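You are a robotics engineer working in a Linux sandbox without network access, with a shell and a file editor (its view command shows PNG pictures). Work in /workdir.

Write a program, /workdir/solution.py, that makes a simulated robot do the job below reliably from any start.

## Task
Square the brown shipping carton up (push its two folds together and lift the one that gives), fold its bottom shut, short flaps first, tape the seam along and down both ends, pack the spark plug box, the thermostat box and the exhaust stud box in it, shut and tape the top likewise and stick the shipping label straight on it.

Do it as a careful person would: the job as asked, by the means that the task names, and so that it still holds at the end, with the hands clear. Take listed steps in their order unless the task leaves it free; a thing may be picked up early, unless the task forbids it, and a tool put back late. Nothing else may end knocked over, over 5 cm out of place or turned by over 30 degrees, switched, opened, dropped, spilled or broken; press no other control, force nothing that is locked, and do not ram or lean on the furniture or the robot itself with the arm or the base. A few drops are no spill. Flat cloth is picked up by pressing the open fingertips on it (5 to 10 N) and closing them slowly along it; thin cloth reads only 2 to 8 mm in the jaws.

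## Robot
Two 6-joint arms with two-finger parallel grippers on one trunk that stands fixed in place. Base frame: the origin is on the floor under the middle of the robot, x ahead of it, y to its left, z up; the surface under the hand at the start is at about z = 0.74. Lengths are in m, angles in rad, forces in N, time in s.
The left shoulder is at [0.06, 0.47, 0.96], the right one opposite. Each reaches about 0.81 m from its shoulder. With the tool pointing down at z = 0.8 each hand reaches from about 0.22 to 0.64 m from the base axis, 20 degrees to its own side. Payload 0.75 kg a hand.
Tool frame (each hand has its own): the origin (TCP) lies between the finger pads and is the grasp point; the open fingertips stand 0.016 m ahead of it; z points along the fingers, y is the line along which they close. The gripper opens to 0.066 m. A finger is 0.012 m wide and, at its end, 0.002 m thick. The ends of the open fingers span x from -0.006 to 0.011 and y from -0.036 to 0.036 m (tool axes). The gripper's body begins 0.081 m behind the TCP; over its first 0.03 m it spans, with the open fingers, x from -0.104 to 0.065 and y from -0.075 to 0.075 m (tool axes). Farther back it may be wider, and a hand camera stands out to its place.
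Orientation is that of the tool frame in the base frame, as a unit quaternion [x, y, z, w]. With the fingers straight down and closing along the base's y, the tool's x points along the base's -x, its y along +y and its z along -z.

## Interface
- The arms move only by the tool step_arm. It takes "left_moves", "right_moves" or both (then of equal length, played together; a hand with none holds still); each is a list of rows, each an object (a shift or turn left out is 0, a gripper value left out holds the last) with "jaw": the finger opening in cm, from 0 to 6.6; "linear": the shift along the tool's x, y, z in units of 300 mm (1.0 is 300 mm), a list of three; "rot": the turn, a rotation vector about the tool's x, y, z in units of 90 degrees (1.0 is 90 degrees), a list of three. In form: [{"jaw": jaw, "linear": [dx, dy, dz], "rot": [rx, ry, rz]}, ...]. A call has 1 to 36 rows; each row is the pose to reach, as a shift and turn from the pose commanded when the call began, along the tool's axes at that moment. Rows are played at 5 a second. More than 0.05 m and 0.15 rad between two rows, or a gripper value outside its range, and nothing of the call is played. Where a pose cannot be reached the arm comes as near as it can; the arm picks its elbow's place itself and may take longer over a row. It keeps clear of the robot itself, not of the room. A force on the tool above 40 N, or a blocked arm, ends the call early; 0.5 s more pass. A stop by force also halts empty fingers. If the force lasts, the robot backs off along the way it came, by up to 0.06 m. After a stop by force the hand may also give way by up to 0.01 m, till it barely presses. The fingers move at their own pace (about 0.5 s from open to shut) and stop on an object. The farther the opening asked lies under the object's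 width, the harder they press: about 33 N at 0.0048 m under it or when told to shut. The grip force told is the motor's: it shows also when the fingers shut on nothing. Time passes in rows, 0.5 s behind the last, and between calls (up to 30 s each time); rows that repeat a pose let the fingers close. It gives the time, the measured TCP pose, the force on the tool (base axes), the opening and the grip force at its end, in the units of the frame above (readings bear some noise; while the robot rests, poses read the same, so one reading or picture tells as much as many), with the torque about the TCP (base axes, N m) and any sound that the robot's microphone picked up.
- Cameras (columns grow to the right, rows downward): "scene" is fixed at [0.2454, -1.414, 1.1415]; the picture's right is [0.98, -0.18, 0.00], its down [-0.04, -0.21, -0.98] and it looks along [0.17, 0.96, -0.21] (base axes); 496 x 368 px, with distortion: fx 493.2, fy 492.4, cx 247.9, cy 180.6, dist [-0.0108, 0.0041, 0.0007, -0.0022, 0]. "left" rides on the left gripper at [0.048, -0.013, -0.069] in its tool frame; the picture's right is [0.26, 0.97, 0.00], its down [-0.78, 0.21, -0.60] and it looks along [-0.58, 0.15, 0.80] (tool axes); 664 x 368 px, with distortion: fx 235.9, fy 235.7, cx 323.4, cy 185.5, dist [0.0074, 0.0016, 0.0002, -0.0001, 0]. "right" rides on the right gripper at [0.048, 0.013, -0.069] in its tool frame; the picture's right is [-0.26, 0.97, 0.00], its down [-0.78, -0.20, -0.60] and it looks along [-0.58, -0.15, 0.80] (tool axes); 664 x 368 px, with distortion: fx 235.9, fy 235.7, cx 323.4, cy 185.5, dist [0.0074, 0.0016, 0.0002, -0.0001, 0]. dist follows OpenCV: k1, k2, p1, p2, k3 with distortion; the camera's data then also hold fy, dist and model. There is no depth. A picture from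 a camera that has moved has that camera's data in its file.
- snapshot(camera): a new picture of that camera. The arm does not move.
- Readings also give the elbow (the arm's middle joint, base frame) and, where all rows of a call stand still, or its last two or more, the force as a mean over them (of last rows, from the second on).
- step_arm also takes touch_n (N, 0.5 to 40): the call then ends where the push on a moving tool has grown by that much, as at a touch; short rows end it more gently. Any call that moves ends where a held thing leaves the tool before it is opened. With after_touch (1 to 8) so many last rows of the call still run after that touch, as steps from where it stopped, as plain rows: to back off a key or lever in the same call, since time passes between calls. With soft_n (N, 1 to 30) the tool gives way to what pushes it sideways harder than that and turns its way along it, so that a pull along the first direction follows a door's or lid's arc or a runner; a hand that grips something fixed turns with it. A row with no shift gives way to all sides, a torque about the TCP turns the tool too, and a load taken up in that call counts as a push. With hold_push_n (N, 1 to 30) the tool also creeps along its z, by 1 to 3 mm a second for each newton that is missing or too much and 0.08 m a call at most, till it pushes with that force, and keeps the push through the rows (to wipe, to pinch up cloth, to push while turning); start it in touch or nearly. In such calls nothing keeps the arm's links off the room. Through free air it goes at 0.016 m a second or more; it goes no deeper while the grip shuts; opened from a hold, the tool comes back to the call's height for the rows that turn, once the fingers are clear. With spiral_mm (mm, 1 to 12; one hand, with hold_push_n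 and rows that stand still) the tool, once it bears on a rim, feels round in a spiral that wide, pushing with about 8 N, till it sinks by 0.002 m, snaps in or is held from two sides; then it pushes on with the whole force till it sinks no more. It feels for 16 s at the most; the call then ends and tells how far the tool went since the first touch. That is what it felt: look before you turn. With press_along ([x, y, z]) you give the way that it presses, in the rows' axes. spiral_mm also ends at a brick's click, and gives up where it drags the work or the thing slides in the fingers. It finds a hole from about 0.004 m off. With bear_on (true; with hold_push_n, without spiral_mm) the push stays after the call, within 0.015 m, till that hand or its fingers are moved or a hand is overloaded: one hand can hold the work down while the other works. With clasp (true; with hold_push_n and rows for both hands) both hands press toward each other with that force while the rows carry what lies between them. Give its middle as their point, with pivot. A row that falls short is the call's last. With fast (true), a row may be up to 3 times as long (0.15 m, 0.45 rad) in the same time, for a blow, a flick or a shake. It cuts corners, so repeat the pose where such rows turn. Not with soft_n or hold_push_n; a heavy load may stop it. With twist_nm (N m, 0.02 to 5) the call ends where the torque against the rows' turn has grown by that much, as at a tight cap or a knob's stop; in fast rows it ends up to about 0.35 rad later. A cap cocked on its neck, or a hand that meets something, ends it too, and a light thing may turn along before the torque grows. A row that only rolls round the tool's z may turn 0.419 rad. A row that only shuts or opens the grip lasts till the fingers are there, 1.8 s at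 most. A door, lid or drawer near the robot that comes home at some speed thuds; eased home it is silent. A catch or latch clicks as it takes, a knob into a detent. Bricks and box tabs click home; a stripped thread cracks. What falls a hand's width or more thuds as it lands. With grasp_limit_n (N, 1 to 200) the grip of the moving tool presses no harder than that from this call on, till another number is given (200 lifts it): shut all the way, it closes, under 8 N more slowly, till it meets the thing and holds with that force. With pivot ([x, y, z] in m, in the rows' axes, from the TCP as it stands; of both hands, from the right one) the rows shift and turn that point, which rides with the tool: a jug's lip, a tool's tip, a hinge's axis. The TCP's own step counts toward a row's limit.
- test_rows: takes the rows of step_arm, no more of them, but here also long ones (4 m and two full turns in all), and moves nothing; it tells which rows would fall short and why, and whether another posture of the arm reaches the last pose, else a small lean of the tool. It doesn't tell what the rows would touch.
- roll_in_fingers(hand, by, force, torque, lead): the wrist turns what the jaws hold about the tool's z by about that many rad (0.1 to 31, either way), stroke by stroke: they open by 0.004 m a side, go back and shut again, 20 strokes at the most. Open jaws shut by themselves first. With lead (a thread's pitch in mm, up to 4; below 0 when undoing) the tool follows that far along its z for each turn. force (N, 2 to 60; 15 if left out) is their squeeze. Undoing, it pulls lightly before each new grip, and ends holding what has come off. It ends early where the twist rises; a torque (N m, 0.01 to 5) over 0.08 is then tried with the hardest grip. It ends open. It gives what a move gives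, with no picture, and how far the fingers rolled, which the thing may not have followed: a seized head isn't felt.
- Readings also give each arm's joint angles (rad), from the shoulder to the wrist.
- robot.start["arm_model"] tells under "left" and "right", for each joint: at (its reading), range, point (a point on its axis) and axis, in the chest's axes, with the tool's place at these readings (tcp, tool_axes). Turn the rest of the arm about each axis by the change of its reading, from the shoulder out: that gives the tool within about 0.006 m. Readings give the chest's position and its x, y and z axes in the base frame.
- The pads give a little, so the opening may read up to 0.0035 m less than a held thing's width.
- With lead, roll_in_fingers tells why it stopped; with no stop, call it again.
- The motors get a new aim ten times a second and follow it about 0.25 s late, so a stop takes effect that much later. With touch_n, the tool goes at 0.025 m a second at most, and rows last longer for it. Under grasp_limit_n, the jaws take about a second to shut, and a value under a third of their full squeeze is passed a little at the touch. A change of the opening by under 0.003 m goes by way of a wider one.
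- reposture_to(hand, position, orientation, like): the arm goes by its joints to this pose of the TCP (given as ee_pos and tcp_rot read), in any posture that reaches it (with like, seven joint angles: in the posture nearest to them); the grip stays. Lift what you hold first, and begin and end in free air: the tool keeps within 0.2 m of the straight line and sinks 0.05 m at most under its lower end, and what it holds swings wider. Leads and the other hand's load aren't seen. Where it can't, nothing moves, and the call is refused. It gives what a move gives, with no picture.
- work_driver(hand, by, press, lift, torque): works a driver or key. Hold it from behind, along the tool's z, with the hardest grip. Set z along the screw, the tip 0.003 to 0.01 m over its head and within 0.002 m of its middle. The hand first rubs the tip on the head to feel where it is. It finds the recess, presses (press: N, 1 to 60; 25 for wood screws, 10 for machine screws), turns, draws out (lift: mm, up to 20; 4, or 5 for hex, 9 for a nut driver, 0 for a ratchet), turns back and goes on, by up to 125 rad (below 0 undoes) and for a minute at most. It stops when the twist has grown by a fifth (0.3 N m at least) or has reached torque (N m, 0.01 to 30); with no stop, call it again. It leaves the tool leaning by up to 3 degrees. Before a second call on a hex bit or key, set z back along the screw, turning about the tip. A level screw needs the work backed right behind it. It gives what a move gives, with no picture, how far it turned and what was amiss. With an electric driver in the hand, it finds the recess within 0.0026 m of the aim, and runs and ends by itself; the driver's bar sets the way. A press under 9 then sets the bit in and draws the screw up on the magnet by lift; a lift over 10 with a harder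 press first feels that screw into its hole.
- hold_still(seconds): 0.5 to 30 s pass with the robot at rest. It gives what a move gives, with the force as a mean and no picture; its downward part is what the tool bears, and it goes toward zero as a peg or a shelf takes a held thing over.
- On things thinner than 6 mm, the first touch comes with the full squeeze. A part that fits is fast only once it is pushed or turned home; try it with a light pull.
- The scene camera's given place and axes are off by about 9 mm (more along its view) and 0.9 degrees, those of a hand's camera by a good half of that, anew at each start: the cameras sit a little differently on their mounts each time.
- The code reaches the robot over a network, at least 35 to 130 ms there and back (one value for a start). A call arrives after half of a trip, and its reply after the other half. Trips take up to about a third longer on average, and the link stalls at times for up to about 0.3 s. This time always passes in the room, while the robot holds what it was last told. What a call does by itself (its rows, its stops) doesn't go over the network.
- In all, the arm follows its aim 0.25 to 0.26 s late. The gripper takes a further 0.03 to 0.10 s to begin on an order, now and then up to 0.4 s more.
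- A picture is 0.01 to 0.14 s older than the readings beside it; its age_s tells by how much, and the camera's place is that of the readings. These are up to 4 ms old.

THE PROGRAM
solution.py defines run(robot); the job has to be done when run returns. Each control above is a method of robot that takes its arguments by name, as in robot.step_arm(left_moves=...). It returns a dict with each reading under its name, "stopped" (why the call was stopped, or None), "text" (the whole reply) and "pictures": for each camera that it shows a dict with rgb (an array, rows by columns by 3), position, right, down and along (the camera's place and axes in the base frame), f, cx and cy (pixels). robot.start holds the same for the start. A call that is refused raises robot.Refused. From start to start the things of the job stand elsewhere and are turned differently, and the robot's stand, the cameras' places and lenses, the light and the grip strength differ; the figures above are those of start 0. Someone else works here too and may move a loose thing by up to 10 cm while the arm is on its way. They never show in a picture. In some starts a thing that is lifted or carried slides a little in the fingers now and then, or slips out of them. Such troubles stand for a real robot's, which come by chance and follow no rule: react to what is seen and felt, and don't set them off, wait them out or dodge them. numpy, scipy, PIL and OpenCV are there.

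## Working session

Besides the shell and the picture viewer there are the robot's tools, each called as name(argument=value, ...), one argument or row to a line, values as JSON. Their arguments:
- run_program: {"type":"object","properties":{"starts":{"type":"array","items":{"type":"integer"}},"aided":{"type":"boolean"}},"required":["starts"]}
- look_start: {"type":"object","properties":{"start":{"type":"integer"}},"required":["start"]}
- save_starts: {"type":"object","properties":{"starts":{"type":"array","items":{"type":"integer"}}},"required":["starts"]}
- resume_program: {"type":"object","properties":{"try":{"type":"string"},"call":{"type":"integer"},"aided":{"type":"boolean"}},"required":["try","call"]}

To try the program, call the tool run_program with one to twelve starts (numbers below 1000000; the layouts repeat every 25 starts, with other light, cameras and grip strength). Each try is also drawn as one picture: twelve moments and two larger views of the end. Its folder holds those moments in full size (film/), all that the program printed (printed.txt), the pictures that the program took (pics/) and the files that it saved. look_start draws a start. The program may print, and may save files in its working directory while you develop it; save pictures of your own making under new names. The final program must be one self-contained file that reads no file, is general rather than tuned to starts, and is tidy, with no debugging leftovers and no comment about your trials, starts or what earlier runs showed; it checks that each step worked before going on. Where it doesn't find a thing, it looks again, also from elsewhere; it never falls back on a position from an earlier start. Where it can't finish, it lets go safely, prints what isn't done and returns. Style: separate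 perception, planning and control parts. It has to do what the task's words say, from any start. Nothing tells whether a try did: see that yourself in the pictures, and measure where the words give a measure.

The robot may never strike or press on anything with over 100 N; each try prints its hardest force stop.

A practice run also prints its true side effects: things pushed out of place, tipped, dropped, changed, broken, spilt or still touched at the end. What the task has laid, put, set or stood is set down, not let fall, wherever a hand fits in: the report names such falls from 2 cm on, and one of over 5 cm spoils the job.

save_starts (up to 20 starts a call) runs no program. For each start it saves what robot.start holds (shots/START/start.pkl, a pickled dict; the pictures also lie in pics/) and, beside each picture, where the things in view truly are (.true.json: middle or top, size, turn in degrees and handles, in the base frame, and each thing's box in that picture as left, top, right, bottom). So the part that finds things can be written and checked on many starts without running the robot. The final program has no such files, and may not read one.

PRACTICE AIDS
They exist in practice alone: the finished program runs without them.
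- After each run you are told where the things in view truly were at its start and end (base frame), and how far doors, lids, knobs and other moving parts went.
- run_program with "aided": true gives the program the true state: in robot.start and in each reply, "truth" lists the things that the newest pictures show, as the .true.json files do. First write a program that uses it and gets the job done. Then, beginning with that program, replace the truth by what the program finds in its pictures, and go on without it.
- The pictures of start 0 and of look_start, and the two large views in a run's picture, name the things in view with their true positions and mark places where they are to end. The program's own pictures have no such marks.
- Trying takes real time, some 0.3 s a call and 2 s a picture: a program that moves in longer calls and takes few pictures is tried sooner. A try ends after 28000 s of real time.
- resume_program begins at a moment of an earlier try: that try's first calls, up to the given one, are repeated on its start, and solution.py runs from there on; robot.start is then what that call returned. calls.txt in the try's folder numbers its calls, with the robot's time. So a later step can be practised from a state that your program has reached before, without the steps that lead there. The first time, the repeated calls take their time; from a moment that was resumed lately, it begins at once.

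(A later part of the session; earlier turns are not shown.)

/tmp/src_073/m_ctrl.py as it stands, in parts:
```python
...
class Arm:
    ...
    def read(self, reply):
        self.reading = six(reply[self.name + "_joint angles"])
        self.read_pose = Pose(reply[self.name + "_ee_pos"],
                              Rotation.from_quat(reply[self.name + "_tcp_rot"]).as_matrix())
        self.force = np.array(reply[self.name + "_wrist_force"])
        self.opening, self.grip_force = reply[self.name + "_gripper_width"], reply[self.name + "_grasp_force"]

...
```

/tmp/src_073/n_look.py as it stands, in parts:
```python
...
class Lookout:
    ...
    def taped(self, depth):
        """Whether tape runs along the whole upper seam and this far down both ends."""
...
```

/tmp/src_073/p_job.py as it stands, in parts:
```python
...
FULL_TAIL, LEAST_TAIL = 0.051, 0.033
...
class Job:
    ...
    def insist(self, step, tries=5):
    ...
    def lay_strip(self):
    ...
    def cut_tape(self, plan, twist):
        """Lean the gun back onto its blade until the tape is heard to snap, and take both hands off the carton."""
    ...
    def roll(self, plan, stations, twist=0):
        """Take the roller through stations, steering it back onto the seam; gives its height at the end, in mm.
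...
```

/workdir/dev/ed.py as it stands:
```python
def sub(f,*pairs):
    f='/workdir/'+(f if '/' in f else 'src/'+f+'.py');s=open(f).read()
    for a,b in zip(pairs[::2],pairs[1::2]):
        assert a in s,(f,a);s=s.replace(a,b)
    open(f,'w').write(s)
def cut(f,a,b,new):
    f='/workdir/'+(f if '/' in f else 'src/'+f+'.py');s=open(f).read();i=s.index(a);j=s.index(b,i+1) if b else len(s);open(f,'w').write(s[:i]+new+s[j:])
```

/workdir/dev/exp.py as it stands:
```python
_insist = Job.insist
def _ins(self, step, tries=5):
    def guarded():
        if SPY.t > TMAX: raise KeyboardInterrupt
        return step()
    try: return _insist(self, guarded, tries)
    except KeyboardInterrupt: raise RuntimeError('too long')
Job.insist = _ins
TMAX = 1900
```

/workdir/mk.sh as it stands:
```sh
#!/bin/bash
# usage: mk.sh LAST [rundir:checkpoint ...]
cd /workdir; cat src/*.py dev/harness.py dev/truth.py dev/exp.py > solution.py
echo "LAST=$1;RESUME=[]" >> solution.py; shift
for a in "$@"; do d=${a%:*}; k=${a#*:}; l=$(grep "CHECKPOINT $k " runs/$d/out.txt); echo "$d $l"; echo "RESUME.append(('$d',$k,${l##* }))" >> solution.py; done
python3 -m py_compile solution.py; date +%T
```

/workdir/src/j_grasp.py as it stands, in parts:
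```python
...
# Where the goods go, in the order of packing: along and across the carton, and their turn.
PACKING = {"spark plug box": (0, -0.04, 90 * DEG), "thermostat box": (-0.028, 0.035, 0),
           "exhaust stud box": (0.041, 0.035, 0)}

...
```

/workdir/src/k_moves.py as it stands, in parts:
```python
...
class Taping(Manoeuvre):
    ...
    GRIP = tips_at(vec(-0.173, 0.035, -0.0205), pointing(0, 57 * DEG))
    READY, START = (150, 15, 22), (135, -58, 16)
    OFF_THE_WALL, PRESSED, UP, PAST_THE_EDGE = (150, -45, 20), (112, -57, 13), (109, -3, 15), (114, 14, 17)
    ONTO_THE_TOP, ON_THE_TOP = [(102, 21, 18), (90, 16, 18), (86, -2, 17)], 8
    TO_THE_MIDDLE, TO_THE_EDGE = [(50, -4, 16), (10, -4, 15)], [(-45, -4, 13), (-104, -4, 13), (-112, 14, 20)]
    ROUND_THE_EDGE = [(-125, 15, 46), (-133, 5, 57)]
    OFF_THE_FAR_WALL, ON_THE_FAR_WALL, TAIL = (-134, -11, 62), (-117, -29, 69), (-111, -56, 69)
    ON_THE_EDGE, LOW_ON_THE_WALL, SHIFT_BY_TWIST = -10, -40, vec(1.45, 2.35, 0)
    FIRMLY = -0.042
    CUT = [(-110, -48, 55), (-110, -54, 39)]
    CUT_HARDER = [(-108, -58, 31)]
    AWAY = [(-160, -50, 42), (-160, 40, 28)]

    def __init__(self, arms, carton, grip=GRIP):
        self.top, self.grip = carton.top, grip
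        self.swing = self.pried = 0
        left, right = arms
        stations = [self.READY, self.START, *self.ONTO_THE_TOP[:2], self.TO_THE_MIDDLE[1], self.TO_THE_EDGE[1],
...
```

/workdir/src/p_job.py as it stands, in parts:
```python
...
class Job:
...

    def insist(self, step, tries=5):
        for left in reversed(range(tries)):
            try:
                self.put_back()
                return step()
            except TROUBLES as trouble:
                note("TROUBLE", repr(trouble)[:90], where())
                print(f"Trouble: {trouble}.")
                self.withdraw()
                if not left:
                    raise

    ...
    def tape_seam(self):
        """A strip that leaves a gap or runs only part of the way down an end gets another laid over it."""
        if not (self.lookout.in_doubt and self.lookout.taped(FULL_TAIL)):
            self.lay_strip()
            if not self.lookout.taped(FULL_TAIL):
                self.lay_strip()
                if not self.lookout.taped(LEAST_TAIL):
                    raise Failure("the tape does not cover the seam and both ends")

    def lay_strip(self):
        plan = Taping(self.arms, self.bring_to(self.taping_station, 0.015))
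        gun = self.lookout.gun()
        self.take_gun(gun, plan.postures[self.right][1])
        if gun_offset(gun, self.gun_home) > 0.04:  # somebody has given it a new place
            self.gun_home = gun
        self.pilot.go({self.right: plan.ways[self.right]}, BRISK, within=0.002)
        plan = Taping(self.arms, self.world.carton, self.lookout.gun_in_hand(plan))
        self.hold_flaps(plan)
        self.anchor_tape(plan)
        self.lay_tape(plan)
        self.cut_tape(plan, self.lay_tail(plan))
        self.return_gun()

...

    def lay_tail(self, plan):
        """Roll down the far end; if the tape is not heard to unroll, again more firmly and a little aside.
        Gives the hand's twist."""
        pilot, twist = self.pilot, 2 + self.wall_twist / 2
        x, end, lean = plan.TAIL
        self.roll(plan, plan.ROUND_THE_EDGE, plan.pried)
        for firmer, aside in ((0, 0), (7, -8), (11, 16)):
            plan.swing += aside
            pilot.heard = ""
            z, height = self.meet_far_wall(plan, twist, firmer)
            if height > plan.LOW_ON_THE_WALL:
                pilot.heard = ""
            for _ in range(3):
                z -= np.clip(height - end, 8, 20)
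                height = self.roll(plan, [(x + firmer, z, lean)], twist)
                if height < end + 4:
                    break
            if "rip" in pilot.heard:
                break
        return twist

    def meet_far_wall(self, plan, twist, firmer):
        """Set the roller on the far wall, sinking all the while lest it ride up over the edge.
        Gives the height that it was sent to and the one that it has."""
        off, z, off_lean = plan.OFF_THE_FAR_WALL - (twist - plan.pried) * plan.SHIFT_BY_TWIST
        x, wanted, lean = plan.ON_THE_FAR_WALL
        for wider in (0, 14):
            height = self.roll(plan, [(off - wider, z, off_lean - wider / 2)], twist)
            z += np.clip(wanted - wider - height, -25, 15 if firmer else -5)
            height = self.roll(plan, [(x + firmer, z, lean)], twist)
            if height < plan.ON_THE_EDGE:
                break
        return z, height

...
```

```bash
cd /workdir && cat src/m_ctrl.py
```

```text
# =============================================================================
# Control
# =============================================================================

ROW_TIME, ROWS_A_CALL = 0.2, 36
FAST, BRISK, SLOW, CREEP = 0.2, 0.12, 0.06, 0.025
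TURN_RADIUS, LEAST_BEND = 0.3, 0.07


class Blocked(Failure):
    """A move was stopped or fell short."""


class Arm:
    """One arm's aim and the command that leads its soft, sticking joints there."""

    def __init__(self, name, start):
        self.name = name
        self.chain = Chain(name, start)
        self.read(start)
        self.jaw = JAW_OPEN
        self.let_go()
        self.lead = np.array([[-2.5, -50, -7, -3, -3.5, -2], [2.5, 11, 7, 3, 3.5, 2]]) * 1e-3
        self.sent = self.read_pose
        self.aim_where_it_is()

    def read(self, reply):
        self.reading = six(reply[self.name + "_joint angles"])
        self.read_pose = Pose(reply[self.name + "_ee_pos"],
                              Rotation.from_quat(reply[self.name + "_tcp_rot"]).as_matrix())
        self.force = np.array(reply[self.name + "_wrist_force"])
        self.opening, self.grip_force = reply[self.name + "_gripper_width"], reply[self.name + "_grasp_force"]

    def aim_where_it_is(self):
        self.queued = self.sent
        self.goal = self.reading.copy()
        self.sense = np.zeros(6)

    @property
    def pose(self):
        return self.chain.tool(self.reading + self.chain.errors[:6])

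    @property
    def joints(self):
        return self.goal + self.chain.errors[:6]

    @property
    def aim(self):
        return self.chain.tool(self.joints)

    @property
    def lag(self):
        return self.aim.p - self.pose.p

    @property
    def loaded(self):
        return len(self.load.rows) > 0

    @property
    def has_lost_hold(self):
        return self.held_width is not None and self.opening < self.held_width / 2

    def let_go(self):
        self.load, self.held_width = Spheres(), None

    def row(self, pose, jaw):
        step = self.sent.inverse() @ pose
        return {"jaw": round(100 * jaw, 3), "linear": (step.p / 0.3).tolist(),
                "rot": (rot_vector(step.R) / (90 * DEG)).tolist()}

    def _lead_scale(self):
        """Lifting the shoulder takes the more lead the farther out the wrist is."""
        scale = np.ones((2, 6))
        scale[0, 1] = np.hypot(*(self.chain.links(self.goal)[1] - self.chain.shoulder)[:2])
        return scale

    def command(self, joints):
        """Take these joint angles as the aim; gives the pose to command for them."""
        goal = joints - self.chain.errors[:6]
        self.sense = np.clip(self.sense + (goal - self.goal) / 0.0012, -1, 1)
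        self.goal = goal
        back, forth = self.lead * self._lead_scale()
        return self.chain.tool(goal + back + (forth - back) * (self.sense + 1) / 2) - self.chain.errors[12:]

    def learn(self, gain):
        """After a move in free air, adapt the leads to how far the joints have stayed behind."""
        behind, scale = np.clip(self.goal - self.reading, -0.03, 0.03), self._lead_scale()
        for j in np.flatnonzero(np.abs(self.sense) > 0.9):
            way = int(self.sense[j] > 0)
            self.lead[way, j] += gain * behind[j] / scale[way, j]
            if j > 2:
                self.lead[1 - way, j] += 0.7 * gain * behind[j]

    @property
    def bend(self):
        return np.sign(self.joints[4])

    def track(self, path):
        """A path as a function from its share to joint angles. It is a Route, a Pose to reach in a straight line,
        a list of such Poses, or a function from the share to a Pose, which is joined from the present aim."""
        if isinstance(path, Route):
            return path
        if isinstance(path, (Pose, list)):
            path = polyline([self.aim] + (path if isinstance(path, list) else [path]))
        bend, offset = self.bend, self.aim.p - path(0).p
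        return lambda share: self.reach(path(share) + (1 - share) * offset, bend)

    def reach(self, pose, bend):
        """Joint angles for a pose; at a limit of the wrist, the tool is turned a little about the vertical."""
        for turn in sorted(range(-6, 7), key=abs):
            joints = self.chain.solve(Pose(pose.p, rot_z(turn * DEG) @ pose.R), bend)
            if joints is not None and np.abs(joints - self.joints).max() < 250 * DEG:
                return joints
        raise Failure(f"the {self.name} arm cannot reach {np.round(pose.p, 3)}")

    def ready_for(self, poses, bend=None):
        """Joint angles for the first pose, in a posture from which the further ones can follow."""
        if not bend or self.chain.ease(poses, bend) == -np.inf:
            ease, bend = self.chain.best_bend(poses, self.bend)
            if ease == -np.inf:
                raise Failure(f"the {self.name} arm cannot work at {np.round(poses[0].p, 3)}")
        return self.chain.solve(poses[0], bend)


class Controller:
    """Plays paths of true tool poses on the robot and takes its pictures."""

    def __init__(self, robot):
        self.robot = robot
        self.left, self.right = self.arms = [Arm(name, robot.start) for name in ("left", "right")]
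        self.rows = []
        self.heard = ""

    def _call(self, control, **arguments):
        try:
            reply = control(**arguments)
        except self.robot.Refused as refusal:
            self.halt()
            raise Failure(str(refusal)) from None
        for arm in self.arms:
            arm.read(reply)
        self.heard += str(reply.get("heard", ""))
        return reply

    def halt(self):
        self.rows = []
        for arm in self.arms:
            arm.aim_where_it_is()

    def look(self, arm):
        self.play()
        return View(self.robot.snapshot(camera=arm.name)["pictures"][arm.name], arm.chain, arm.reading)

    def queue(self, paths, speed=BRISK, jaws=None):
        """Add rows for paths that run together, {arm: path}, easing in and out."""
        tracks = {arm: arm.track(path) for arm, path in paths.items()}
        shares = np.linspace(0, 1, 49)
        steps = np.full(48, 1e-9)
        for arm, track in tracks.items():
            joints = np.array([track(share) for share in shares])
            if np.abs(np.diff(np.vstack([arm.joints, joints]), axis=0)).max() > 0.7:
                raise Failure(f"the {arm.name} wrist would have to flip")
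            poses = [arm.chain.tool(q) for q in joints]
            steps = np.max([steps, [stride(a, b) for a, b in zip(poses, poses[1:])],
                            0.15 * np.abs(np.diff(joints, axis=0)).max(1)], 0)
        marks = np.concatenate([[0], np.cumsum(steps)])
        count = int(np.ceil(marks[-1] / (speed * ROW_TIME))) + (2 if marks[-1] > 0.012 else 0)
        pace = np.minimum(1, np.minimum(np.arange(1, count + 1) / 2, np.arange(count, 0, -1) ** 1.5 / 6))
        for arm, jaw in (jaws or {}).items():
            arm.jaw = jaw
        for share in np.interp(np.cumsum(pace) / pace.sum() * marks[-1], marks, shares):
            self._add_row({arm: self._command(arm, track(share)) for arm, track in tracks.items()})

    def _command(self, arm, joints):
        """Rows cannot take the wrist through its straight position, so it hops over that."""
        bend = joints[4] - arm.chain.errors[4]
        joints[4] += np.copysign(max(abs(bend), LEAST_BEND), bend) - bend
        if bend * arm.goal[4] < 0:
            self._reposture(arm, joints)
        return arm.command(joints)

    def _reposture(self, arm, joints):
        self.play()
        pose = arm.sent = arm.queued = arm.command(joints)
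        self._call(self.robot.reposture_to, hand=arm.name, position=pose.p.tolist(),
                   like=np.insert(arm.goal, 2, 0).tolist(),
                   orientation=Rotation.from_matrix(pose.R).as_quat().tolist())

    def _add_row(self, commands):
        gaps = [arm.queued.gap(pose) for arm, pose in commands.items()]
        parts = 1 + int(max([max(shift / 0.049, turn / 0.148) for shift, turn in gaps], default=0))
        for k in range(parts, 0, -1):
            for arm, pose in commands.items():
                arm.queued = arm.queued.toward(pose, 1 / k)
            self.rows.append([(arm.queued, arm.jaw) for arm in self.arms])

    def play(self, **options):
        """Play the queued rows. Where the robot wrongly takes a thing to have left a hand, they go on."""
        while self.rows:
            rows = self.rows[:ROWS_A_CALL]
            moves = {arm.name + "_moves": [arm.row(*row) for row in column]
                     for arm, column in zip(self.arms, zip(*rows))}
            reply = self._call(self.robot.step_arm, **moves, **options)
            stop = reply["stopped"] or ""
            for arm, (pose, _) in zip(self.arms, rows[-1]):
                arm.sent = arm.read_pose if stop else pose
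            slip = re.search(r"row (\d+).*left the tool", stop)
            del self.rows[:max(1, int(slip[1]) - 1) if slip else ROWS_A_CALL]
            short = [arm for arm in self.arms if any(key.startswith(arm.name + " hand out of reach") for key in reply)]
            troubles = [stop] if stop and not slip else [f"the {arm.name} arm has fallen short" for arm in short]
            for arm in self.arms:
                if arm.has_lost_hold:
                    arm.let_go()
                    troubles.append(f"the {arm.name} hand has lost its hold")
            if any(troubles):
                self.halt()
                for arm in short:  # the robot's aim is now unknown, so it is set anew
                    with suppress(Failure):
                        self._reposture(arm, arm.joints)
                raise Blocked(troubles[-1])

    def move(self, paths, speed=BRISK, jaws=None, **options):
        self.queue(paths, speed, jaws)
        self.play(**options)

    def travel(self, paths, speed=FAST, jaws=None, within=None):
        """A move through free air; with a tolerance, it is corrected until the tools are within it."""
        self.move(paths, speed, jaws)
        for _ in range(3):
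            for arm in paths:
                arm.learn(0.8 if within else 0.4)
            paths = [arm for arm in paths if within and arm.pose.gap(arm.aim)[0] > within]
            if not paths:
                break
            for arm in paths:
                behind = arm.goal - arm.reading
                arm.sense = np.where(np.abs(behind) > 0.002, np.sign(behind), arm.sense)
            self._add_row({arm: arm.command(arm.joints) for arm in paths})
            self.play()

    def press(self, paths, rounds, speed=SLOW):
        """A move against a load. The aim keeps its lead on the path, and gains as much as the tool stays behind."""
        leads = {arm: arm.aim.p - path(0).p for arm, path in paths.items()}
        self.move({arm: lambda share, arm=arm: paths[arm](share) + leads[arm] for arm in paths}, speed)
        for _ in range(rounds):
            self.move({arm: path(1) + np.clip(arm.lag, -0.025, 0.025) for arm, path in paths.items()}, CREEP)

    def pause(self, seconds):
        for _ in range(round(seconds / ROW_TIME)):
            self._add_row({})
        self.play()

    def grip(self, arm, jaw):
        """Set the fingers' opening, which lets go of what they hold."""
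        arm.jaw = jaw
        arm.let_go()
        self.pause(0.4)

    def seize(self, arm, what, width, within, jaw):
        """Shut the fingers on a thing of this width; if they miss it, they open again to jaw."""
        self.grip(arm, 0.0)
        if abs(arm.opening - width) > within:
            self.grip(arm, jaw)
            raise Failure(f"the fingers missed the {what}")
        arm.held_width = arm.opening


class Pilot(Controller):
    """Takes the hands from place to place, round the things of the world."""

    def __init__(self, robot, world):
        super().__init__(robot)
        self.world = world

    def go(self, ways, speed=FAST, jaws=None, within=None, bend=None):
        """Bring each arm to the first of its poses, {arm: poses}, in a posture that suits them all."""
        for arm, jaw in (jaws or {}).items():
            arm.jaw = jaw
        goals = {arm: arm.ready_for(poses, bend) for arm, poses in ways.items()}
        for stage in plan_routes(self.arms, goals, self.world.obstacles()):
            self.travel(stage, speed, within=within)

    def begin(self, ways, speed=FAST, jaws=None, within=None, bend=None):
        """Like go, with an idle arm taken out of the way."""
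        self.go({**{arm: [rest_pose(arm.chain)] for arm in self.arms}, **ways}, speed, jaws, within, bend)

    def retreat(self, arms, back, up):
        """Draw the tools back along their axes and up, or as much of that as they can."""
        for share in (1, 0.6, 0.3):
            goals = {arm: arm.aim + share * (up * EZ - back * arm.aim.R[:, 2]) for arm in arms}
            if all(arm.chain.ease([arm.aim, goal], arm.bend) > -np.inf for arm, goal in goals.items()):
                return self.move(goals)

    def touch_table(self, poses):
        """Lower the fingertips onto the table at these poses; gives how much higher than planned each met it."""
        self.travel({arm: pose + 0.014 * EZ for arm, pose in poses.items()}, BRISK, within=0.001)
        with suppress(Blocked):
            for depth in (-0.001, 0.002, 0.005):
                self.move({arm: pose - depth * EZ for arm, pose in poses.items() if arm.force[2] < 18}, CREEP)
        return [(arm.pose.p - pose.p)[2] for arm, pose in poses.items()]

    def clasp(self, plan, squeeze):
        """Close both hands on a thing until together they stay this far behind their aims; gives the aims' gap."""
        self.travel({arm: plan.clasp(arm, 0, 0.012) + 0.008 * EZ for arm in self.arms}, BRISK, within=0.002)
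        self.queue({arm: plan.clasp(arm, 0, 0.01) for arm in self.arms}, SLOW)
        inward, gap = unit(plan.clasp(self.left, 0, 0).p - plan.clasp(self.left, 0, 0.01).p), 0.003 - squeeze / 2
        for _ in range(6):
            self.move({arm: plan.clasp(arm, 0, gap) for arm in self.arms}, CREEP)
            missing = squeeze - (self.left.lag - self.right.lag) @ inward
            if abs(missing) < 0.0025:
                return gap
            gap -= missing / 2
        raise Failure("the carton is not between the hands")
```

```bash
cd /workdir && cat > /tmp/e.py <<'EOF'
exec(open('/workdir/dev/ed.py').read())
sub('j_grasp','(-0.028, 0.035, 0)','(-0.012, 0.035, 0)','(0.041, 0.035, 0)','(0.058, 0.035, 0)')
sub('p_job','def insist(self, step, tries=5):','def insist(self, step, tries=7):',
'''                self.lay_strip()
                if not self.lookout.taped(LEAST_TAIL):''','''                self.lay_strip(higher=6)
                if not self.lookout.taped(LEAST_TAIL):''',
'''    def lay_strip(self):
''','''    def lay_strip(self, higher=0):
        """Lay one strip; the roller may meet the far wall some mm higher than usual."""
''',
'self.cut_tape(plan, self.lay_tail(plan))','self.cut_tape(plan, self.lay_tail(plan, higher))',
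'def lay_tail(self, plan):','def lay_tail(self, plan, higher):',
'''            z, height = self.meet_far_wall(plan, twist, firmer)
''','''            z, height = self.meet_far_wall(plan, twist if firmer else plan.FIRST_TWIST, firmer, higher)
            if twist > plan.FIRST_TWIST + 1 and not firmer:
                height = self.roll(plan, [(plan.ON_THE_FAR_WALL[0], z, lean)], twist)
''',
'def meet_far_wall(self, plan, twist, firmer):','def meet_far_wall(self, plan, twist, firmer, higher):',
'z += np.clip(wanted - wider - height, -25, 15 if firmer else -5)','z += np.clip(wanted - wider - height, -25, 15 if firmer else -5) + (0 if wider else higher)')
sub('k_moves','''    FIRMLY = -0.042
''','''    FIRST_TWIST, FIRMLY = 6, -0.042
''')
EOF
python3 /tmp/e.py; sed -i 's/tries=5/tries=7/' dev/exp.py; cat dev/harness.py | head -120; ./mk.sh 5 072_start85:4 071_start46:4
```

```text
# ---- development harness ----
import pickle, os, builtins, traceback, sys, time, types
np.set_printoptions(precision=4, suppress=True, linewidth=220)
_out = open('out.txt', 'a')
class Spy:
    def __init__(s, robot):
        s._r = robot; s.start = robot.start; s.Refused = robot.Refused; s.n = 0; s.log = []; s.last = robot.start; s.T = {}; s.t = robot.start.get('time_s', 0)
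        s.upd(robot.start)
    def upd(s, r):
        for x in r.get('truth', []): s.T[x['name'].replace('brown shipping ', '').replace('carton ', '')] = dict(x, n=s.n)
    def __getattr__(s, name):
        def call(**k):
            r = getattr(s._r, name)(**k); s.n += 1; s.upd(r)
            if 'time_s' in r: s.last = r; s.t = r['time_s']
            for key, v in r.items():
                if (key not in s.start or key == 'heard') and key not in ('taken', 'stops so far', 'truth') and 'allow a turn' not in key and 'mean' not in key: note('!!', key, str(v)[:110]) if str(v).replace('rip','').strip(', ') else 0
            e = dict(n=s.n, kind=name, r=r, state={k: v for k, v in s.last.items() if k not in ('truth', 'pictures', 'text')}, args=k)
            if JOB: e['aim'] = {a.name: a.joints for a in JOB.arms}; e['errors'] = {a.name: a.chain.errors.copy() for a in JOB.arms}; e['white'] = {a.name: a.chain.white for a in JOB.arms}
            s.log.append(e)
            return r
        return call
JOB = SPY = None
import re
def note(*a): builtins.print('[%d %.0fs]' % (SPY.n, SPY.t), re.sub(r'(?<=\S) +', ' ', re.sub(r'array|np.float64|\.(?=[ \],])|(?<=\[) +', '', ' '.join(map(str, a)))), file=_out, flush=True)
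def where(): return '<'.join('%s:%d'%(f.name,f.lineno) for f in traceback.extract_tb(sys.exc_info()[2])[:0:-1])
def scene(): JOB.pilot.play(); SPY.snapshot(camera='scene')
def _mm(v): return ','.join('%d'%round(x*1e3) for x in v)
def _dg(v): return ','.join('%d'%round(x/DEG) for x in np.ravel(v))
def _fresh(k): return k in SPY.T and SPY.T[k]['n']==SPY.n
def _perr(P,Q,per=2*np.pi): return 'None' if P is None else _mm((P.p-Q.p)[:2])+',%.1f'%(wrap(P.yaw-Q.yaw,per)/DEG)
def _pl(P): return '(%s %s)'%(_mm(P.p),_dg(P.yaw))
def _tgun(): g=SPY.T['red tape gun'];return on_table(*g['centre'][:2],g['yaw']*DEG,.029)@Pose((.1425,-.053,0))
def _hgun(P):
    g=SPY.T['red tape gun'];c,h=np.array(g['centre']),np.array(g['handles'][0]);a=P.R@unit((.0934,.017,0));b=unit(c-h)
    RR=rot(np.cross(a,b))@P.R;return Pose((c+h)/2-RR@vec(-.1425-.0467,.053-.0085,0),RR)
def _TK():
    K=upright(true_carton());K.old='' if any(v['n']==SPY.n and 'now' in v for v in SPY.T.values()) else 'OLD';return K
def _ks(K): return '%s%s t%s sk%s fl %s'%(K.old,_pl(K.pose),_dg(np.arccos(np.clip(K.pose.R[2,2],-1,1))),_dg(K.skew),_dg(K.flaps[0]))
def probe(kind,*a):
    if not SPY.T: return note(kind,*[x if not isinstance(x,Pose) else _pl(x) for x in a if not isinstance(x,(Manoeuvre,Block))],_pl(JOB.world.carton.pose),*([_dg(JOB.world.carton.flaps[0])] if kind=='carton' else [_mm(a[0].top.local((JOB.right.pose@a[0].grip.inverse()).p)),_mm(JOB.right.force@a[0].top.R/1e3)] if kind=='roller' else ['%s lag %s F %s'%(x.name[0],_mm(x.lag),_mm(x.force/1e3)) for x in JOB.arms] if kind=='state' else []))
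    try: _probe(kind,*a)
    except Exception as e: note(kind,'probe?',repr(e)[:60])
def _probe(kind,*a):
    J=JOB;W=J.world;T=SPY.T
    if kind=='survey':
        t=T['label feeder'];K=_TK()
        note('survey flat',_pl(K.pose),_perr(W.carton.pose,K.pose),'gun',_perr(W.gun,_tgun()),'feeder',_perr(W.feeder,on_table(*t['centre'][:2],(t['yaw']+90)*DEG)),*[_perr(W.goods[n].pose,true_box(n).pose,np.pi) for n in GOODS],'st',*map(_pl,(J.squaring_station,J.folding_station,J.taping_station)))
    elif kind=='flat': K=_TK();note('flat',_ks(K),'err',_perr(W.carton.pose,K.pose))
    elif kind=='carton': K=_TK();C=W.carton;note('carton',_ks(K),'err',_perr(C.pose,K.pose),'sk',_dg(C.skew-K.skew),'fl',_dg(C.flaps[0]-K.flaps[0]),'mm %.3f'%a[0])
    elif kind in GOODS:
        b=a[0] if a else W.goods[kind];t=true_box(kind);note(kind[:5],'' if _fresh(kind) else 'OLD',_pl(t.pose),'tilt',T[kind]['tilt'],'err',_perr(b and b.pose,t.pose,np.pi),*(['in',_mm(_TK().pose.local(t.pose.p))] if a[1:] else []))
    elif kind=='gun': note('gun err',_perr(W.gun,_tgun()))
    elif kind=='held gun': G=_hgun(a[1]);note('held gun','' if _fresh('red tape gun') else 'OLD','true',_mm(a[1].local(G.p)),'seen',a[0] and _mm(a[1].local(a[0].p)))
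    elif kind=='roller':
        p=a[0];K=_TK();P=J.right.pose@p.hold(p.pried).inverse();G=_hgun(P);S=K.top
        note('roll',_mm(np.array(a[1])/1e3),K.old,'K',_mm(p.top.local(S.p)),'' if _fresh('red tape gun') else 'OLD','true',_mm(S.local(G.p)),'read',_mm(p.top.local(P.p)),'lean',_dg(np.arcsin((G.R[:,0]@S.R)[:2])),'F',_mm(J.right.force@S.R/1e3),'w%.1f'%(J.right.opening*1e3),SPY.log[-1]['r'].get('heard') or '')
    elif kind=='label':
        t=T['shipping label'];P=Pose(t['centre'],rot_z((t['yaw']+90)*DEG));note('label',_pl(P),'tilt',t['tilt'],'err',_perr(a[0],P,np.pi),*(['on carton',_mm(_TK().top.local(P.p)),_dg(wrap(P.yaw-_TK().pose.yaw,np.pi))] if a[1:] else []))
    elif kind=='state': note(*a,_ks(_TK()),*['%s lag %s F %s'%(x.name[0],_mm(x.lag),_mm(x.force/1e3)) for x in J.arms])
    else: note(kind,*a)
class _P(pickle.Pickler):
    def persistent_id(s, o):
        if o is SPY: return 'spy'
        if isinstance(o, (type, types.FunctionType)) and globals().get(o.__name__) is o and o.__module__ == Pose.__module__: return 'g:' + o.__name__
class _U(pickle.Unpickler):
    def persistent_load(s, i): return SPY if i == 'spy' else globals()[i[2:]]
def checkpoint(name):
    JOB.pilot.play()
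    if SPY.log and SPY.log[-1]['kind'] == 'snapshot': SPY.hold_still(seconds=0.5)
    with open('ck_%s.pkl' % name, 'wb') as f: _P(f).dump((JOB, SPY.n, SPY.T))
    note('CHECKPOINT', name, SPY.t)
def run(robot):
    global JOB, SPY
    SPY = Spy(robot); first = 0
    if robot.start.get('time_s', 1) > 0:
        d, first = min(((abs(t - robot.start['time_s']), d, k) for d, k, t in RESUME))[1:]
        JOB, SPY.n, SPY.T = _U(open('/workdir/runs/%s/ck_%s.pkl' % (d, first), 'rb')).load(); first += 1
        J=Job(types.SimpleNamespace(start=pickle.load(open('/workdir/shots/0/start.pkl','rb'))))
        for a,b in((JOB,J),(JOB.pilot,J.pilot),(JOB.lookout,J.lookout),(JOB.world,J.world),*zip(JOB.arms,J.arms)):[vars(a).setdefault(k,v) for k,v in vars(b).items()]
    else: JOB = Job(SPY)
    try:
        for k, (what, step) in list(enumerate(JOB.steps()))[first:LAST + 1]:
            t = time.process_time(); JOB.insist(step)
            note('DONE', what, 'cpu', round(time.process_time() - t), time.strftime('%T')); checkpoint(k)
        if LAST>=14: JOB.leave()
        builtins.print('ok', LAST)
    except Exception:
        note('Traceback', where(), repr(sys.exc_info()[1])); builtins.print(k, repr(sys.exc_info()[1])[:90])
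        for c in ('scene', 'left', 'right'): SPY.snapshot(camera=c)
    finally:
        pickle.dump(SPY.log, open('log.pkl', 'wb'))
072_start85 [176 348s] CHECKPOINT 4 347.9
071_start46 [183 354s] CHECKPOINT 4 353.8
14:20:42
```

```bash
cd /workdir && grep -n "def plan_standing" -A22 src/l_layout.py; cat src/h_plan.py | head -60; grep -n "def tips_at" -A8 src/*.py; grep -n "^class Carton" -A95 src/a_shape.py | head -120; cat runs/073_start99/printed.txt | head; cat runs/073_start109/printed.txt | head
```

```text
78:def plan_standing(arms, fixtures, carton, station):
79-    """A Standing that ends at the station or, where that is cramped, short of it."""
80-    def work(arm, goal, slant, camera_up):
81-        yield Standing(arm, carton, goal, slant * DEG, camera_up)
82-    goals = [(0, station)] + [(5 * short, on_table(*(station.p - short * EY)[:2], carton.pose.yaw))
83-                              for short in (0.04, 0.08)]
84-    grips = ((30, False), (20, False), (10, False), (42, False), (42, True), (30, True), (20, True))
85-    options = [(0.005 * abs(slant - 30) + cost, partial(work, arm, goal, slant, camera_up))
86-               for arm in arms for cost, goal in goals for slant, camera_up in grips]
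87-    return choose(options, fixtures, "standing the carton up")[0]
88-
89-
90-def erecting(arms, fixtures, flat, station):
91-    """The manoeuvres that take the carton from where it lies flat to its station."""
92-    yield Squaring(arms, flat)
93-    yield plan_standing(arms, fixtures, Squaring.result(flat), station)
94-
95-
96-def plan_squaring_station(arms, table, fixtures, station):
97-    places = stations(table, vec(0.37, -0.18, -90 * DEG), (0.32, 0.335, *np.arange(0.35, 0.46, 0.02)),
98-                      (-0.22, -0.2, -0.18, -0.16), (-96, -90, -84, -76))
99-    options = [(cost, partial(erecting, arms, fixtures, flat, station)) for cost, flat in places]
100-    manoeuvres = choose(options, fixtures, "squaring")

# =============================================================================
# Planning
# =============================================================================

def pointing(azimuth, dip, roll=0.0):
    """Tool axes with z along azimuth and dip; at roll 0 the camera is on the lower or near side."""
    return rot_z(azimuth) @ rot_y(np.pi / 2 + dip) @ rot_z(roll)


def tips_at(point, R):
    """The tool pose that has the middle between the fingertips at a point."""
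    return Pose(point - R @ FINGERTIP, R)


def rest_pose(chain):
    return Pose(chain.shoulder + vec(0.27, -0.04 * chain.side, 0.1), pointing(-0.2 * chain.side, 85 * DEG))


def viewpoint(chain, target, distance, R):
    """The tool pose with these axes from which the camera sees the target just past the fingertips."""
    sight = R @ unit((-0.3, 0.1 * chain.side, 0.95))
    return Pose(target - distance * sight - R @ CAMERA_MOUNT[chain.name].p, R)


def plan_view(arm, target, distance, obstacles, azimuth=None, dip=68 * DEG):
    """A tool pose with room to spare that sees the target from about this far, by default from the arm's own side."""
    azimuth = heading(target - arm.chain.shoulder) if azimuth is None else azimuth
    changes = product((0, 0.25, -0.25, 0.5, -0.5, 0.9, -0.9), (0, 0.17, -0.17, 0.35, -0.35),
                      (0, 0.6, -0.6), (0, 0.04, -0.04, 0.09))
    for turn, tilt, roll, back in sorted(changes, key=lambda change: np.abs(change) @ (1, 1.3, 1.5, 7)):
        pose = viewpoint(arm.chain, target, distance + back, pointing(azimuth + turn, dip + tilt, roll))
        if room(arm, [pose], obstacles, least_ease=2 * DEG) > 0.04:
            return pose
    raise Failure(f"the {arm.name} hand cannot look at {np.round(target, 2)}")


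def calibration_poses(chain, target, count):
    """Reachable views of the target whose joint angles differ as much as they can, in a short order."""
    toward = heading(target - chain.shoulder)
    options = []
    for turn in (-0.6, -0.3, 0, 0.3, 0.6):
        for dip in vec(55, 70, 85, 100, 115) * DEG:
            for roll in (-2.4, -1.6, -0.8, 0, 0.8, 1.6, 2.4):
                for distance in (0.27, 0.37):
                    pose = viewpoint(chain, target, distance, pointing(toward + turn, dip, roll))
                    q = chain.solve(pose)
                    steep = (pose @ chain.mount()).p[2] - target[2] > 0.7 * distance
                    if (q is not None and steep and 0.4 < q[4] < 1.9 and abs(q[3]) < 1.2 and q[2] > 0.6
                            and pose.p[2] > TABLE + 0.17 and 0.25 < pose.p[0] < 0.5):
                        options.append((q * vec(2, 2, 2, 1.5, 1.5, 0.6), pose))
    chosen = options[:1]
    while options and len(chosen) < count:
        chosen.append(max(options, key=lambda o: min(np.linalg.norm(o[0] - c[0]) for c in chosen)))
    return [pose for _, pose in sorted(chosen, key=lambda o: o[0][5])]
src/h_plan.py:11:def tips_at(point, R):
src/h_plan.py-12-    """The tool pose that has the middle between the fingertips at a point."""
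src/h_plan.py-13-    return Pose(point - R @ FINGERTIP, R)
src/h_plan.py-14-
src/h_plan.py-15-
src/h_plan.py-16-def rest_pose(chain):
src/h_plan.py-17-    return Pose(chain.shoulder + vec(0.27, -0.04 * chain.side, 0.1), pointing(-0.2 * chain.side, 85 * DEG))
src/h_plan.py-18-
src/h_plan.py-19-
71:class Carton:
72-    """The carton about its middle: x along its length, z along the tube. Its walls 0 to 3 face -y, +x, +y and -x;
73-    skew is the angle between the first two, and flaps holds the folding angles at the +z end and at the -z end."""
74-
75-    def __init__(self, pose, skew=np.pi / 2, flaps=np.zeros((2, 4))):
76-        self.pose, self.skew, self.flaps = pose, skew, np.array(flaps, float)
77-
78-    def wall(self, k):
79-        """The middle of a wall's inner face: x along it, y inward, z along the tube."""
80-        across = vec(np.cos(self.skew), np.sin(self.skew), 0)
81-        middle = (-across * WIDTH, EX * LENGTH, across * WIDTH, -EX * LENGTH)[k] / 2
82-        return self.pose @ Pose(middle, rot_z(k // 2 * np.pi + k % 2 * self.skew))
83-
84-    def flap(self, k, end=0, angle=None):
85-        """The middle of a flap's crease: x along it, y out of the flap's inner face, z toward its edge."""
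86-        angle = self.flaps[end, k] if angle is None else angle
87-        crease = Pose(EZ * (SHORT_CREASE if k % 2 else LONG_CREASE), rot_x(-angle))
88-        return self.wall(k) @ Pose(R=rot_y(np.pi * end)) @ crease
89-
90-    def panels(self):
91-        """The four walls, then the flaps of both ends, as Blocks."""
92-        spans, heights = (LENGTH, WIDTH) * 2, (2 * LONG_CREASE, 2 * SHORT_CREASE) * 2
93-        walls = [Block(self.wall(k) @ Pose(-EY * BOARD / 2), (spans[k], BOARD, heights[k])) for k in range(4)]
94-        return walls + [Block(self.flap(k, end) @ Pose((0, -BOARD / 2, FLAP / 2)), (spans[k] - 2 * SLOT, BOARD, FLAP))
95-                        for end in (0, 1) for k in range(4)]
96-
97-    def moved(self, pose):
98-        return Carton(pose, self.skew, self.flaps)
99-
100-    def folded(self, short, long):
101-        return Carton(self.pose, self.skew, [(long, short) * 2, self.flaps[1]])
102-
103-    def resting(self, gap=0.0):
104-        """Lowered or raised until it rests on the table."""
105-        return self.moved(self.pose + (TABLE + gap - min(panel.corners[:, 2].min() for panel in self.panels())) * EZ)
106-
107-    def turned_over(self):
108-        """The same carton, described with its ends swapped."""
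109-        return Carton(self.pose @ Pose(R=rot_x(np.pi)), np.pi - self.skew, self.flaps[::-1, [2, 1, 0, 3]])
110-
111-    @property
112-    def upright(self):
113-        return self.pose.R[2, 2] > 0.9
114-
115-    @property
116-    def top(self):
117-        return self.pose @ Pose((LONG_CREASE + BOARD) * EZ)
118-
119-
120-def lying_carton(flat, skew):
121-    """The carton opened to this angle from where it lay flat."""
122-    middle = vec(WIDTH / 2 * (np.cos(skew) - 1), 0, BOARD + WIDTH / 2 * np.sin(skew))
123-    return Carton(flat @ Pose(middle, rot_x(np.pi / 2)), skew)
124-
125-
126-def flat_under(carton):
127-    """Where a carton that lies on its side would lie if it were flat."""
128-    return carton.pose @ lying_carton(Pose(), carton.skew).pose.inverse()
Trouble: the fingers missed the flap.
Trouble: the fingers missed the flap.
Trouble: the fingers missed the flap.
Trouble: stopped in row 7 (right hand): the force on the tool passed its limit at 40 N (the readings are from after the stop); the commanded pose is now the measured one.
```

```bash
cd /workdir && for d in 071_start49 072_start74; do grep -B3 -A4 "pinched" runs/$d/out.txt | cut -c1-190; done; grep -h "pinched" runs/07[12]*/out.txt runs/06[0-9]*/out.txt | cut -c1-150 | head -60
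```

```text
[121 228s] DONE square the carton up cpu 20 10:39:00
[122 231s] CHECKPOINT 1 231.1
[128 240s] !! stopped in row 5 (left hand) the held thing left the tool; the commanded pose is now the measured one
[129 242s] pinched left 0.0037 (384,-147,818 -89) t85 sk66 fl 0,0,-14,0 l lag 0,1,-2 F -2,-1,-6 r lag 0,3,3 F -9,-3,-9
[131 248s] stood (390,18,868 -66) t1 sk71 fl 0,0,-2,0 l lag 0,1,-2 F 0,-1,5 r lag -1,3,1 F -6,-1,-5
[136 254s] carton (391,18,866 -66) t0 sk71 fl 0,0,-1,0 err 4,0,-0.3 sk 0 fl 0,2,-2,2 mm 0.029
[136 254s] DONE stand the carton up cpu 3 10:39:39
[137 257s] CHECKPOINT 2 257.4
[137 253s] DONE square the carton up cpu 27 11:53:38
[138 263s] CHECKPOINT 1 262.7
[142 271s] !! stopped in row 5 (left hand) the held thing left the tool; the commanded pose is now the measured one
[143 272s] pinched left 0.0035 (384,-152,818 -90) t86 sk69 fl 0,0,-15,0 l lag 1,1,0 F 0,1,-6 r lag 0,-2,2 F -6,0,-6
[145 279s] stood (387,17,867 -67) t0 sk71 fl 0,0,-1,0 l lag 0,3,-4 F 7,-6,8 r lag -1,-1,2 F -5,0,-4
[150 285s] carton (387,15,866 -67) t0 sk71 fl 0,0,-1,0 err 5,-2,-0.4 sk 1 fl -1,1,-1,2 mm 0.029
[150 285s] DONE stand the carton up cpu 2 11:54:20
[151 288s] CHECKPOINT 2 288.0
[116 222s] pinched left 0.0034 (373,-150,818 -96) t85 sk66 fl 0,0,-14,0 l lag 2,2,1 F 0,-1,-8 r lag 0,6,2 F -9,-3,-8
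[134 275s] pinched right 0.0036 (354,-149,818 -98) t85 sk68 fl 0,0,-14,0 l lag 0,0,0 F 8,-3,0 r lag 0,0,-1 F 1,-3,-2
[133 262s] pinched right 0.0036 (336,-126,821 -94) t83 sk66 fl 0,0,-12,0 l lag 3,1,3 F 2,1,-6 r lag 0,-2,-3 F -1,5,-9
[167 326s] pinched left 0.0048 (388,-149,820 -91) t84 sk66 fl 0,0,-12,0 l lag -2,0,0 F 1,-8,-6 r lag 0,1,-1 F -6,0,-2
[134 268s] pinched right 0.0032 (362,-121,815 -96) t86 sk65 fl 0,0,-16,0 l lag 2,3,1 F 4,-2,0 r lag 1,-2,5 F -1,0,-10
[129 242s] pinched left 0.0037 (384,-147,818 -89) t85 sk66 fl 0,0,-14,0 l lag 0,1,-2 F -2,-1,-6 r lag 0,3,3 F -9,-3,-9
[122 251s] pinched left 0.0032 (387,-148,822 -91) t83 sk67 fl 0,0,-14,0 l lag 2,1,-7 F 1,-7,-7 r lag -1,6,1 F -9,-4,-9
[147 297s] pinched right 0.0031 (360,-150,817 -98) t85 sk64 fl 0,0,-15,0 l lag 1,-3,2 F 9,0,1 r lag 0,0,4 F -4,-1,-10
[140 282s] pinched left 0.0029 (344,-144,821 -96) t83 sk66 fl 0,0,-14,0 l lag 2,2,-4 F -1,-7,-6 r lag 0,-1,-2 F -7,-1,-7
[148 303s] pinched left 0.0032 (385,-153,817 -90) t86 sk69 fl 1,0,-16,0 l lag 2,0,2 F 0,-5,-7 r lag 0,0,2 F -8,0,-3
[122 252s] pinched left 0.0048 (369,-145,824 -97) t83 sk68 fl 0,0,-10,0 l lag 2,1,-4 F 2,-3,-6 r lag -2,3,1 F -6,-1,-4
[148 300s] pinched right 0.0035 (322,-169,817 -93) t86 sk68 fl 0,0,-15,0 l lag 2,2,1 F 8,0,4 r lag 1,-1,5 F -2,-4,-10
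[113 228s] pinched left 0.0031 (372,-146,819 -98) t85 sk67 fl 0,0,-15,0 l lag 1,1,-2 F -1,1,-6 r lag -2,5,1 F -8,-2,-7
[122 236s] pinched left 0.0028 (340,-145,821 -89) t82 sk62 fl 0,0,-15,0 l lag 2,2,-6 F 2,-18,-5 r lag 0,6,1 F -9,-2,-7
[143 272s] pinched left 0.0035 (384,-152,818 -90) t86 sk69 fl 0,0,-15,0 l lag 1,1,0 F 0,1,-6 r lag 0,-2,2 F -6,0,-6
[137 246s] pinched left 0.0035 (385,-139,820 -96) t84 sk64 fl 0,0,-14,0 l lag 1,-1,0 F 0,-3,-6 r lag 0,4,1 F -10,-2,-8
[162 323s] pinched right 0.0032 (362,-165,816 -99) t85 sk63 fl 0,0,-14,0 l lag 1,0,0 F 5,0,2 r lag -1,2,2 F -1,1,-10
[141 262s] pinched left 0.0034 (381,-150,821 -90) t83 sk65 fl 0,0,-13,0 l lag 0,2,-4 F 2,-19,-6 r lag 0,4,1 F -9,-3,-6
[116 226s] pinched left 0.0034 (375,-152,817 -98) t85 sk67 fl 0,0,-15,0 l lag 2,2,0 F 1,0,-7 r lag -2,7,-1 F -8,-3,-6
[157 299s] pinched left 0.0029 (344,-152,825 -99) t82 sk66 fl 1,0,-13,0 l lag 3,2,-8 F 0,-2,-7 r lag 1,-1,0 F -10,0,-9
[115 221s] pinched left 0.0034 (372,-144,820 -96) t84 sk68 fl 1,0,-14,0 l lag -2,1,-1 F 1,-8,-7 r lag -1,5,2 F -7,0,-4
[136 269s] pinched left 0.0038 (389,-150,821 -91) t84 sk68 fl 0,0,-13,0 l lag 1,2,-2 F 0,-8,-6 r lag -2,3,4 F -8,-3,-7
[125 256s] pinched left 0.0027 (368,-151,827 -97) t81 sk67 fl 0,0,-13,0 l lag 0,4,-13 F 1,0,-8 r lag 0,0,1 F -3,-2,-1
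[128 252s] pinched left 0.0032 (395,-128,818 -91) t85 sk65 fl 0,0,-15,0 l lag 2,2,-2 F 0,-3,-5 r lag 0,4,0 F -8,-2,-4
[164 317s] pinched right 0.0039 (357,-148,815 -98) t86 sk64 fl 0,0,-15,0 l lag 1,3,-1 F 11,-2,2 r lag 2,1,7 F -3,-4,-3
[118 216s] pinched left 0.0036 (410,-171,824 -91) t83 sk69 fl 1,0,-12,0 l lag 1,2,-6 F 3,-13,-8 r lag 0,4,3 F -7,-2,-7
[158 320s] pinched left 0.0049 (337,-152,828 -95) t81 sk68 fl 0,0,-9,0 l lag 3,3,-12 F 0,-1,-7 r lag 1,-1,-1 F -8,-1,-6
[120 226s] pinched left 0.0029 (381,-124,822 -91) t82 sk62 fl 0,0,-14,0 l lag 3,2,-4 F -1,1,-8 r lag -2,7,1 F -9,-2,-8
[134 249s] pinched left 0.0028 (381,-141,822 -93) t81 sk61 fl 0,0,-14,0 l lag 1,2,-5 F 0,1,-6 r lag -3,3,0 F -7,-2,-5
[135 262s] pinched left 0.0033 (387,-153,818 -91) t85 sk67 fl 0,0,-15,0 l lag 2,2,0 F 0,0,-5 r lag 1,0,2 F -9,0,-7
[142 296s] pinched right 0.0038 (335,-170,817 -94) t86 sk69 fl 0,0,-14,0 l lag 0,-1,-1 F 9,0,5 r lag 2,-1,1 F -2,-2,-2
[138 279s] pinched left 0.0035 (388,-152,821 -91) t84 sk68 fl 0,0,-13,0 l lag 2,3,-4 F 3,-25,-6 r lag 0,0,0 F -7,0,-9
[116 229s] pinched left 0.0031 (374,-148,821 -97) t84 sk67 fl 0,0,-15,0 l lag 1,2,-3 F 0,-1,-8 r lag -1,5,2 F -8,-2,-6
[144 286s] pinched left 0.0031 (386,-130,819 -89) t85 sk66 fl 0,0,-15,0 l lag 0,2,-3 F 2,-10,-6 r lag -2,2,2 F -11,-3,-9
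[159 321s] pinched left 0.0036 (310,-175,818 -94) t85 sk65 fl 1,0,-14,0 l lag 1,2,-1 F 0,-21,-4 r lag -1,-1,2 F -10,0,-6
[142 284s] pinched right 0.0034 (364,-149,816 -98) t86 sk67 fl 0,0,-16,0 l lag 2,1,0 F 3,0,-3 r lag 0,-3,4 F -1,2,-8
[128 260s] pinched left 0.0031 (361,-149,821 -96) t84 sk68 fl 1,0,-14,0 l lag 5,1,-5 F 0,-10,-6 r lag 0,-2,-1 F -6,1,-8
```

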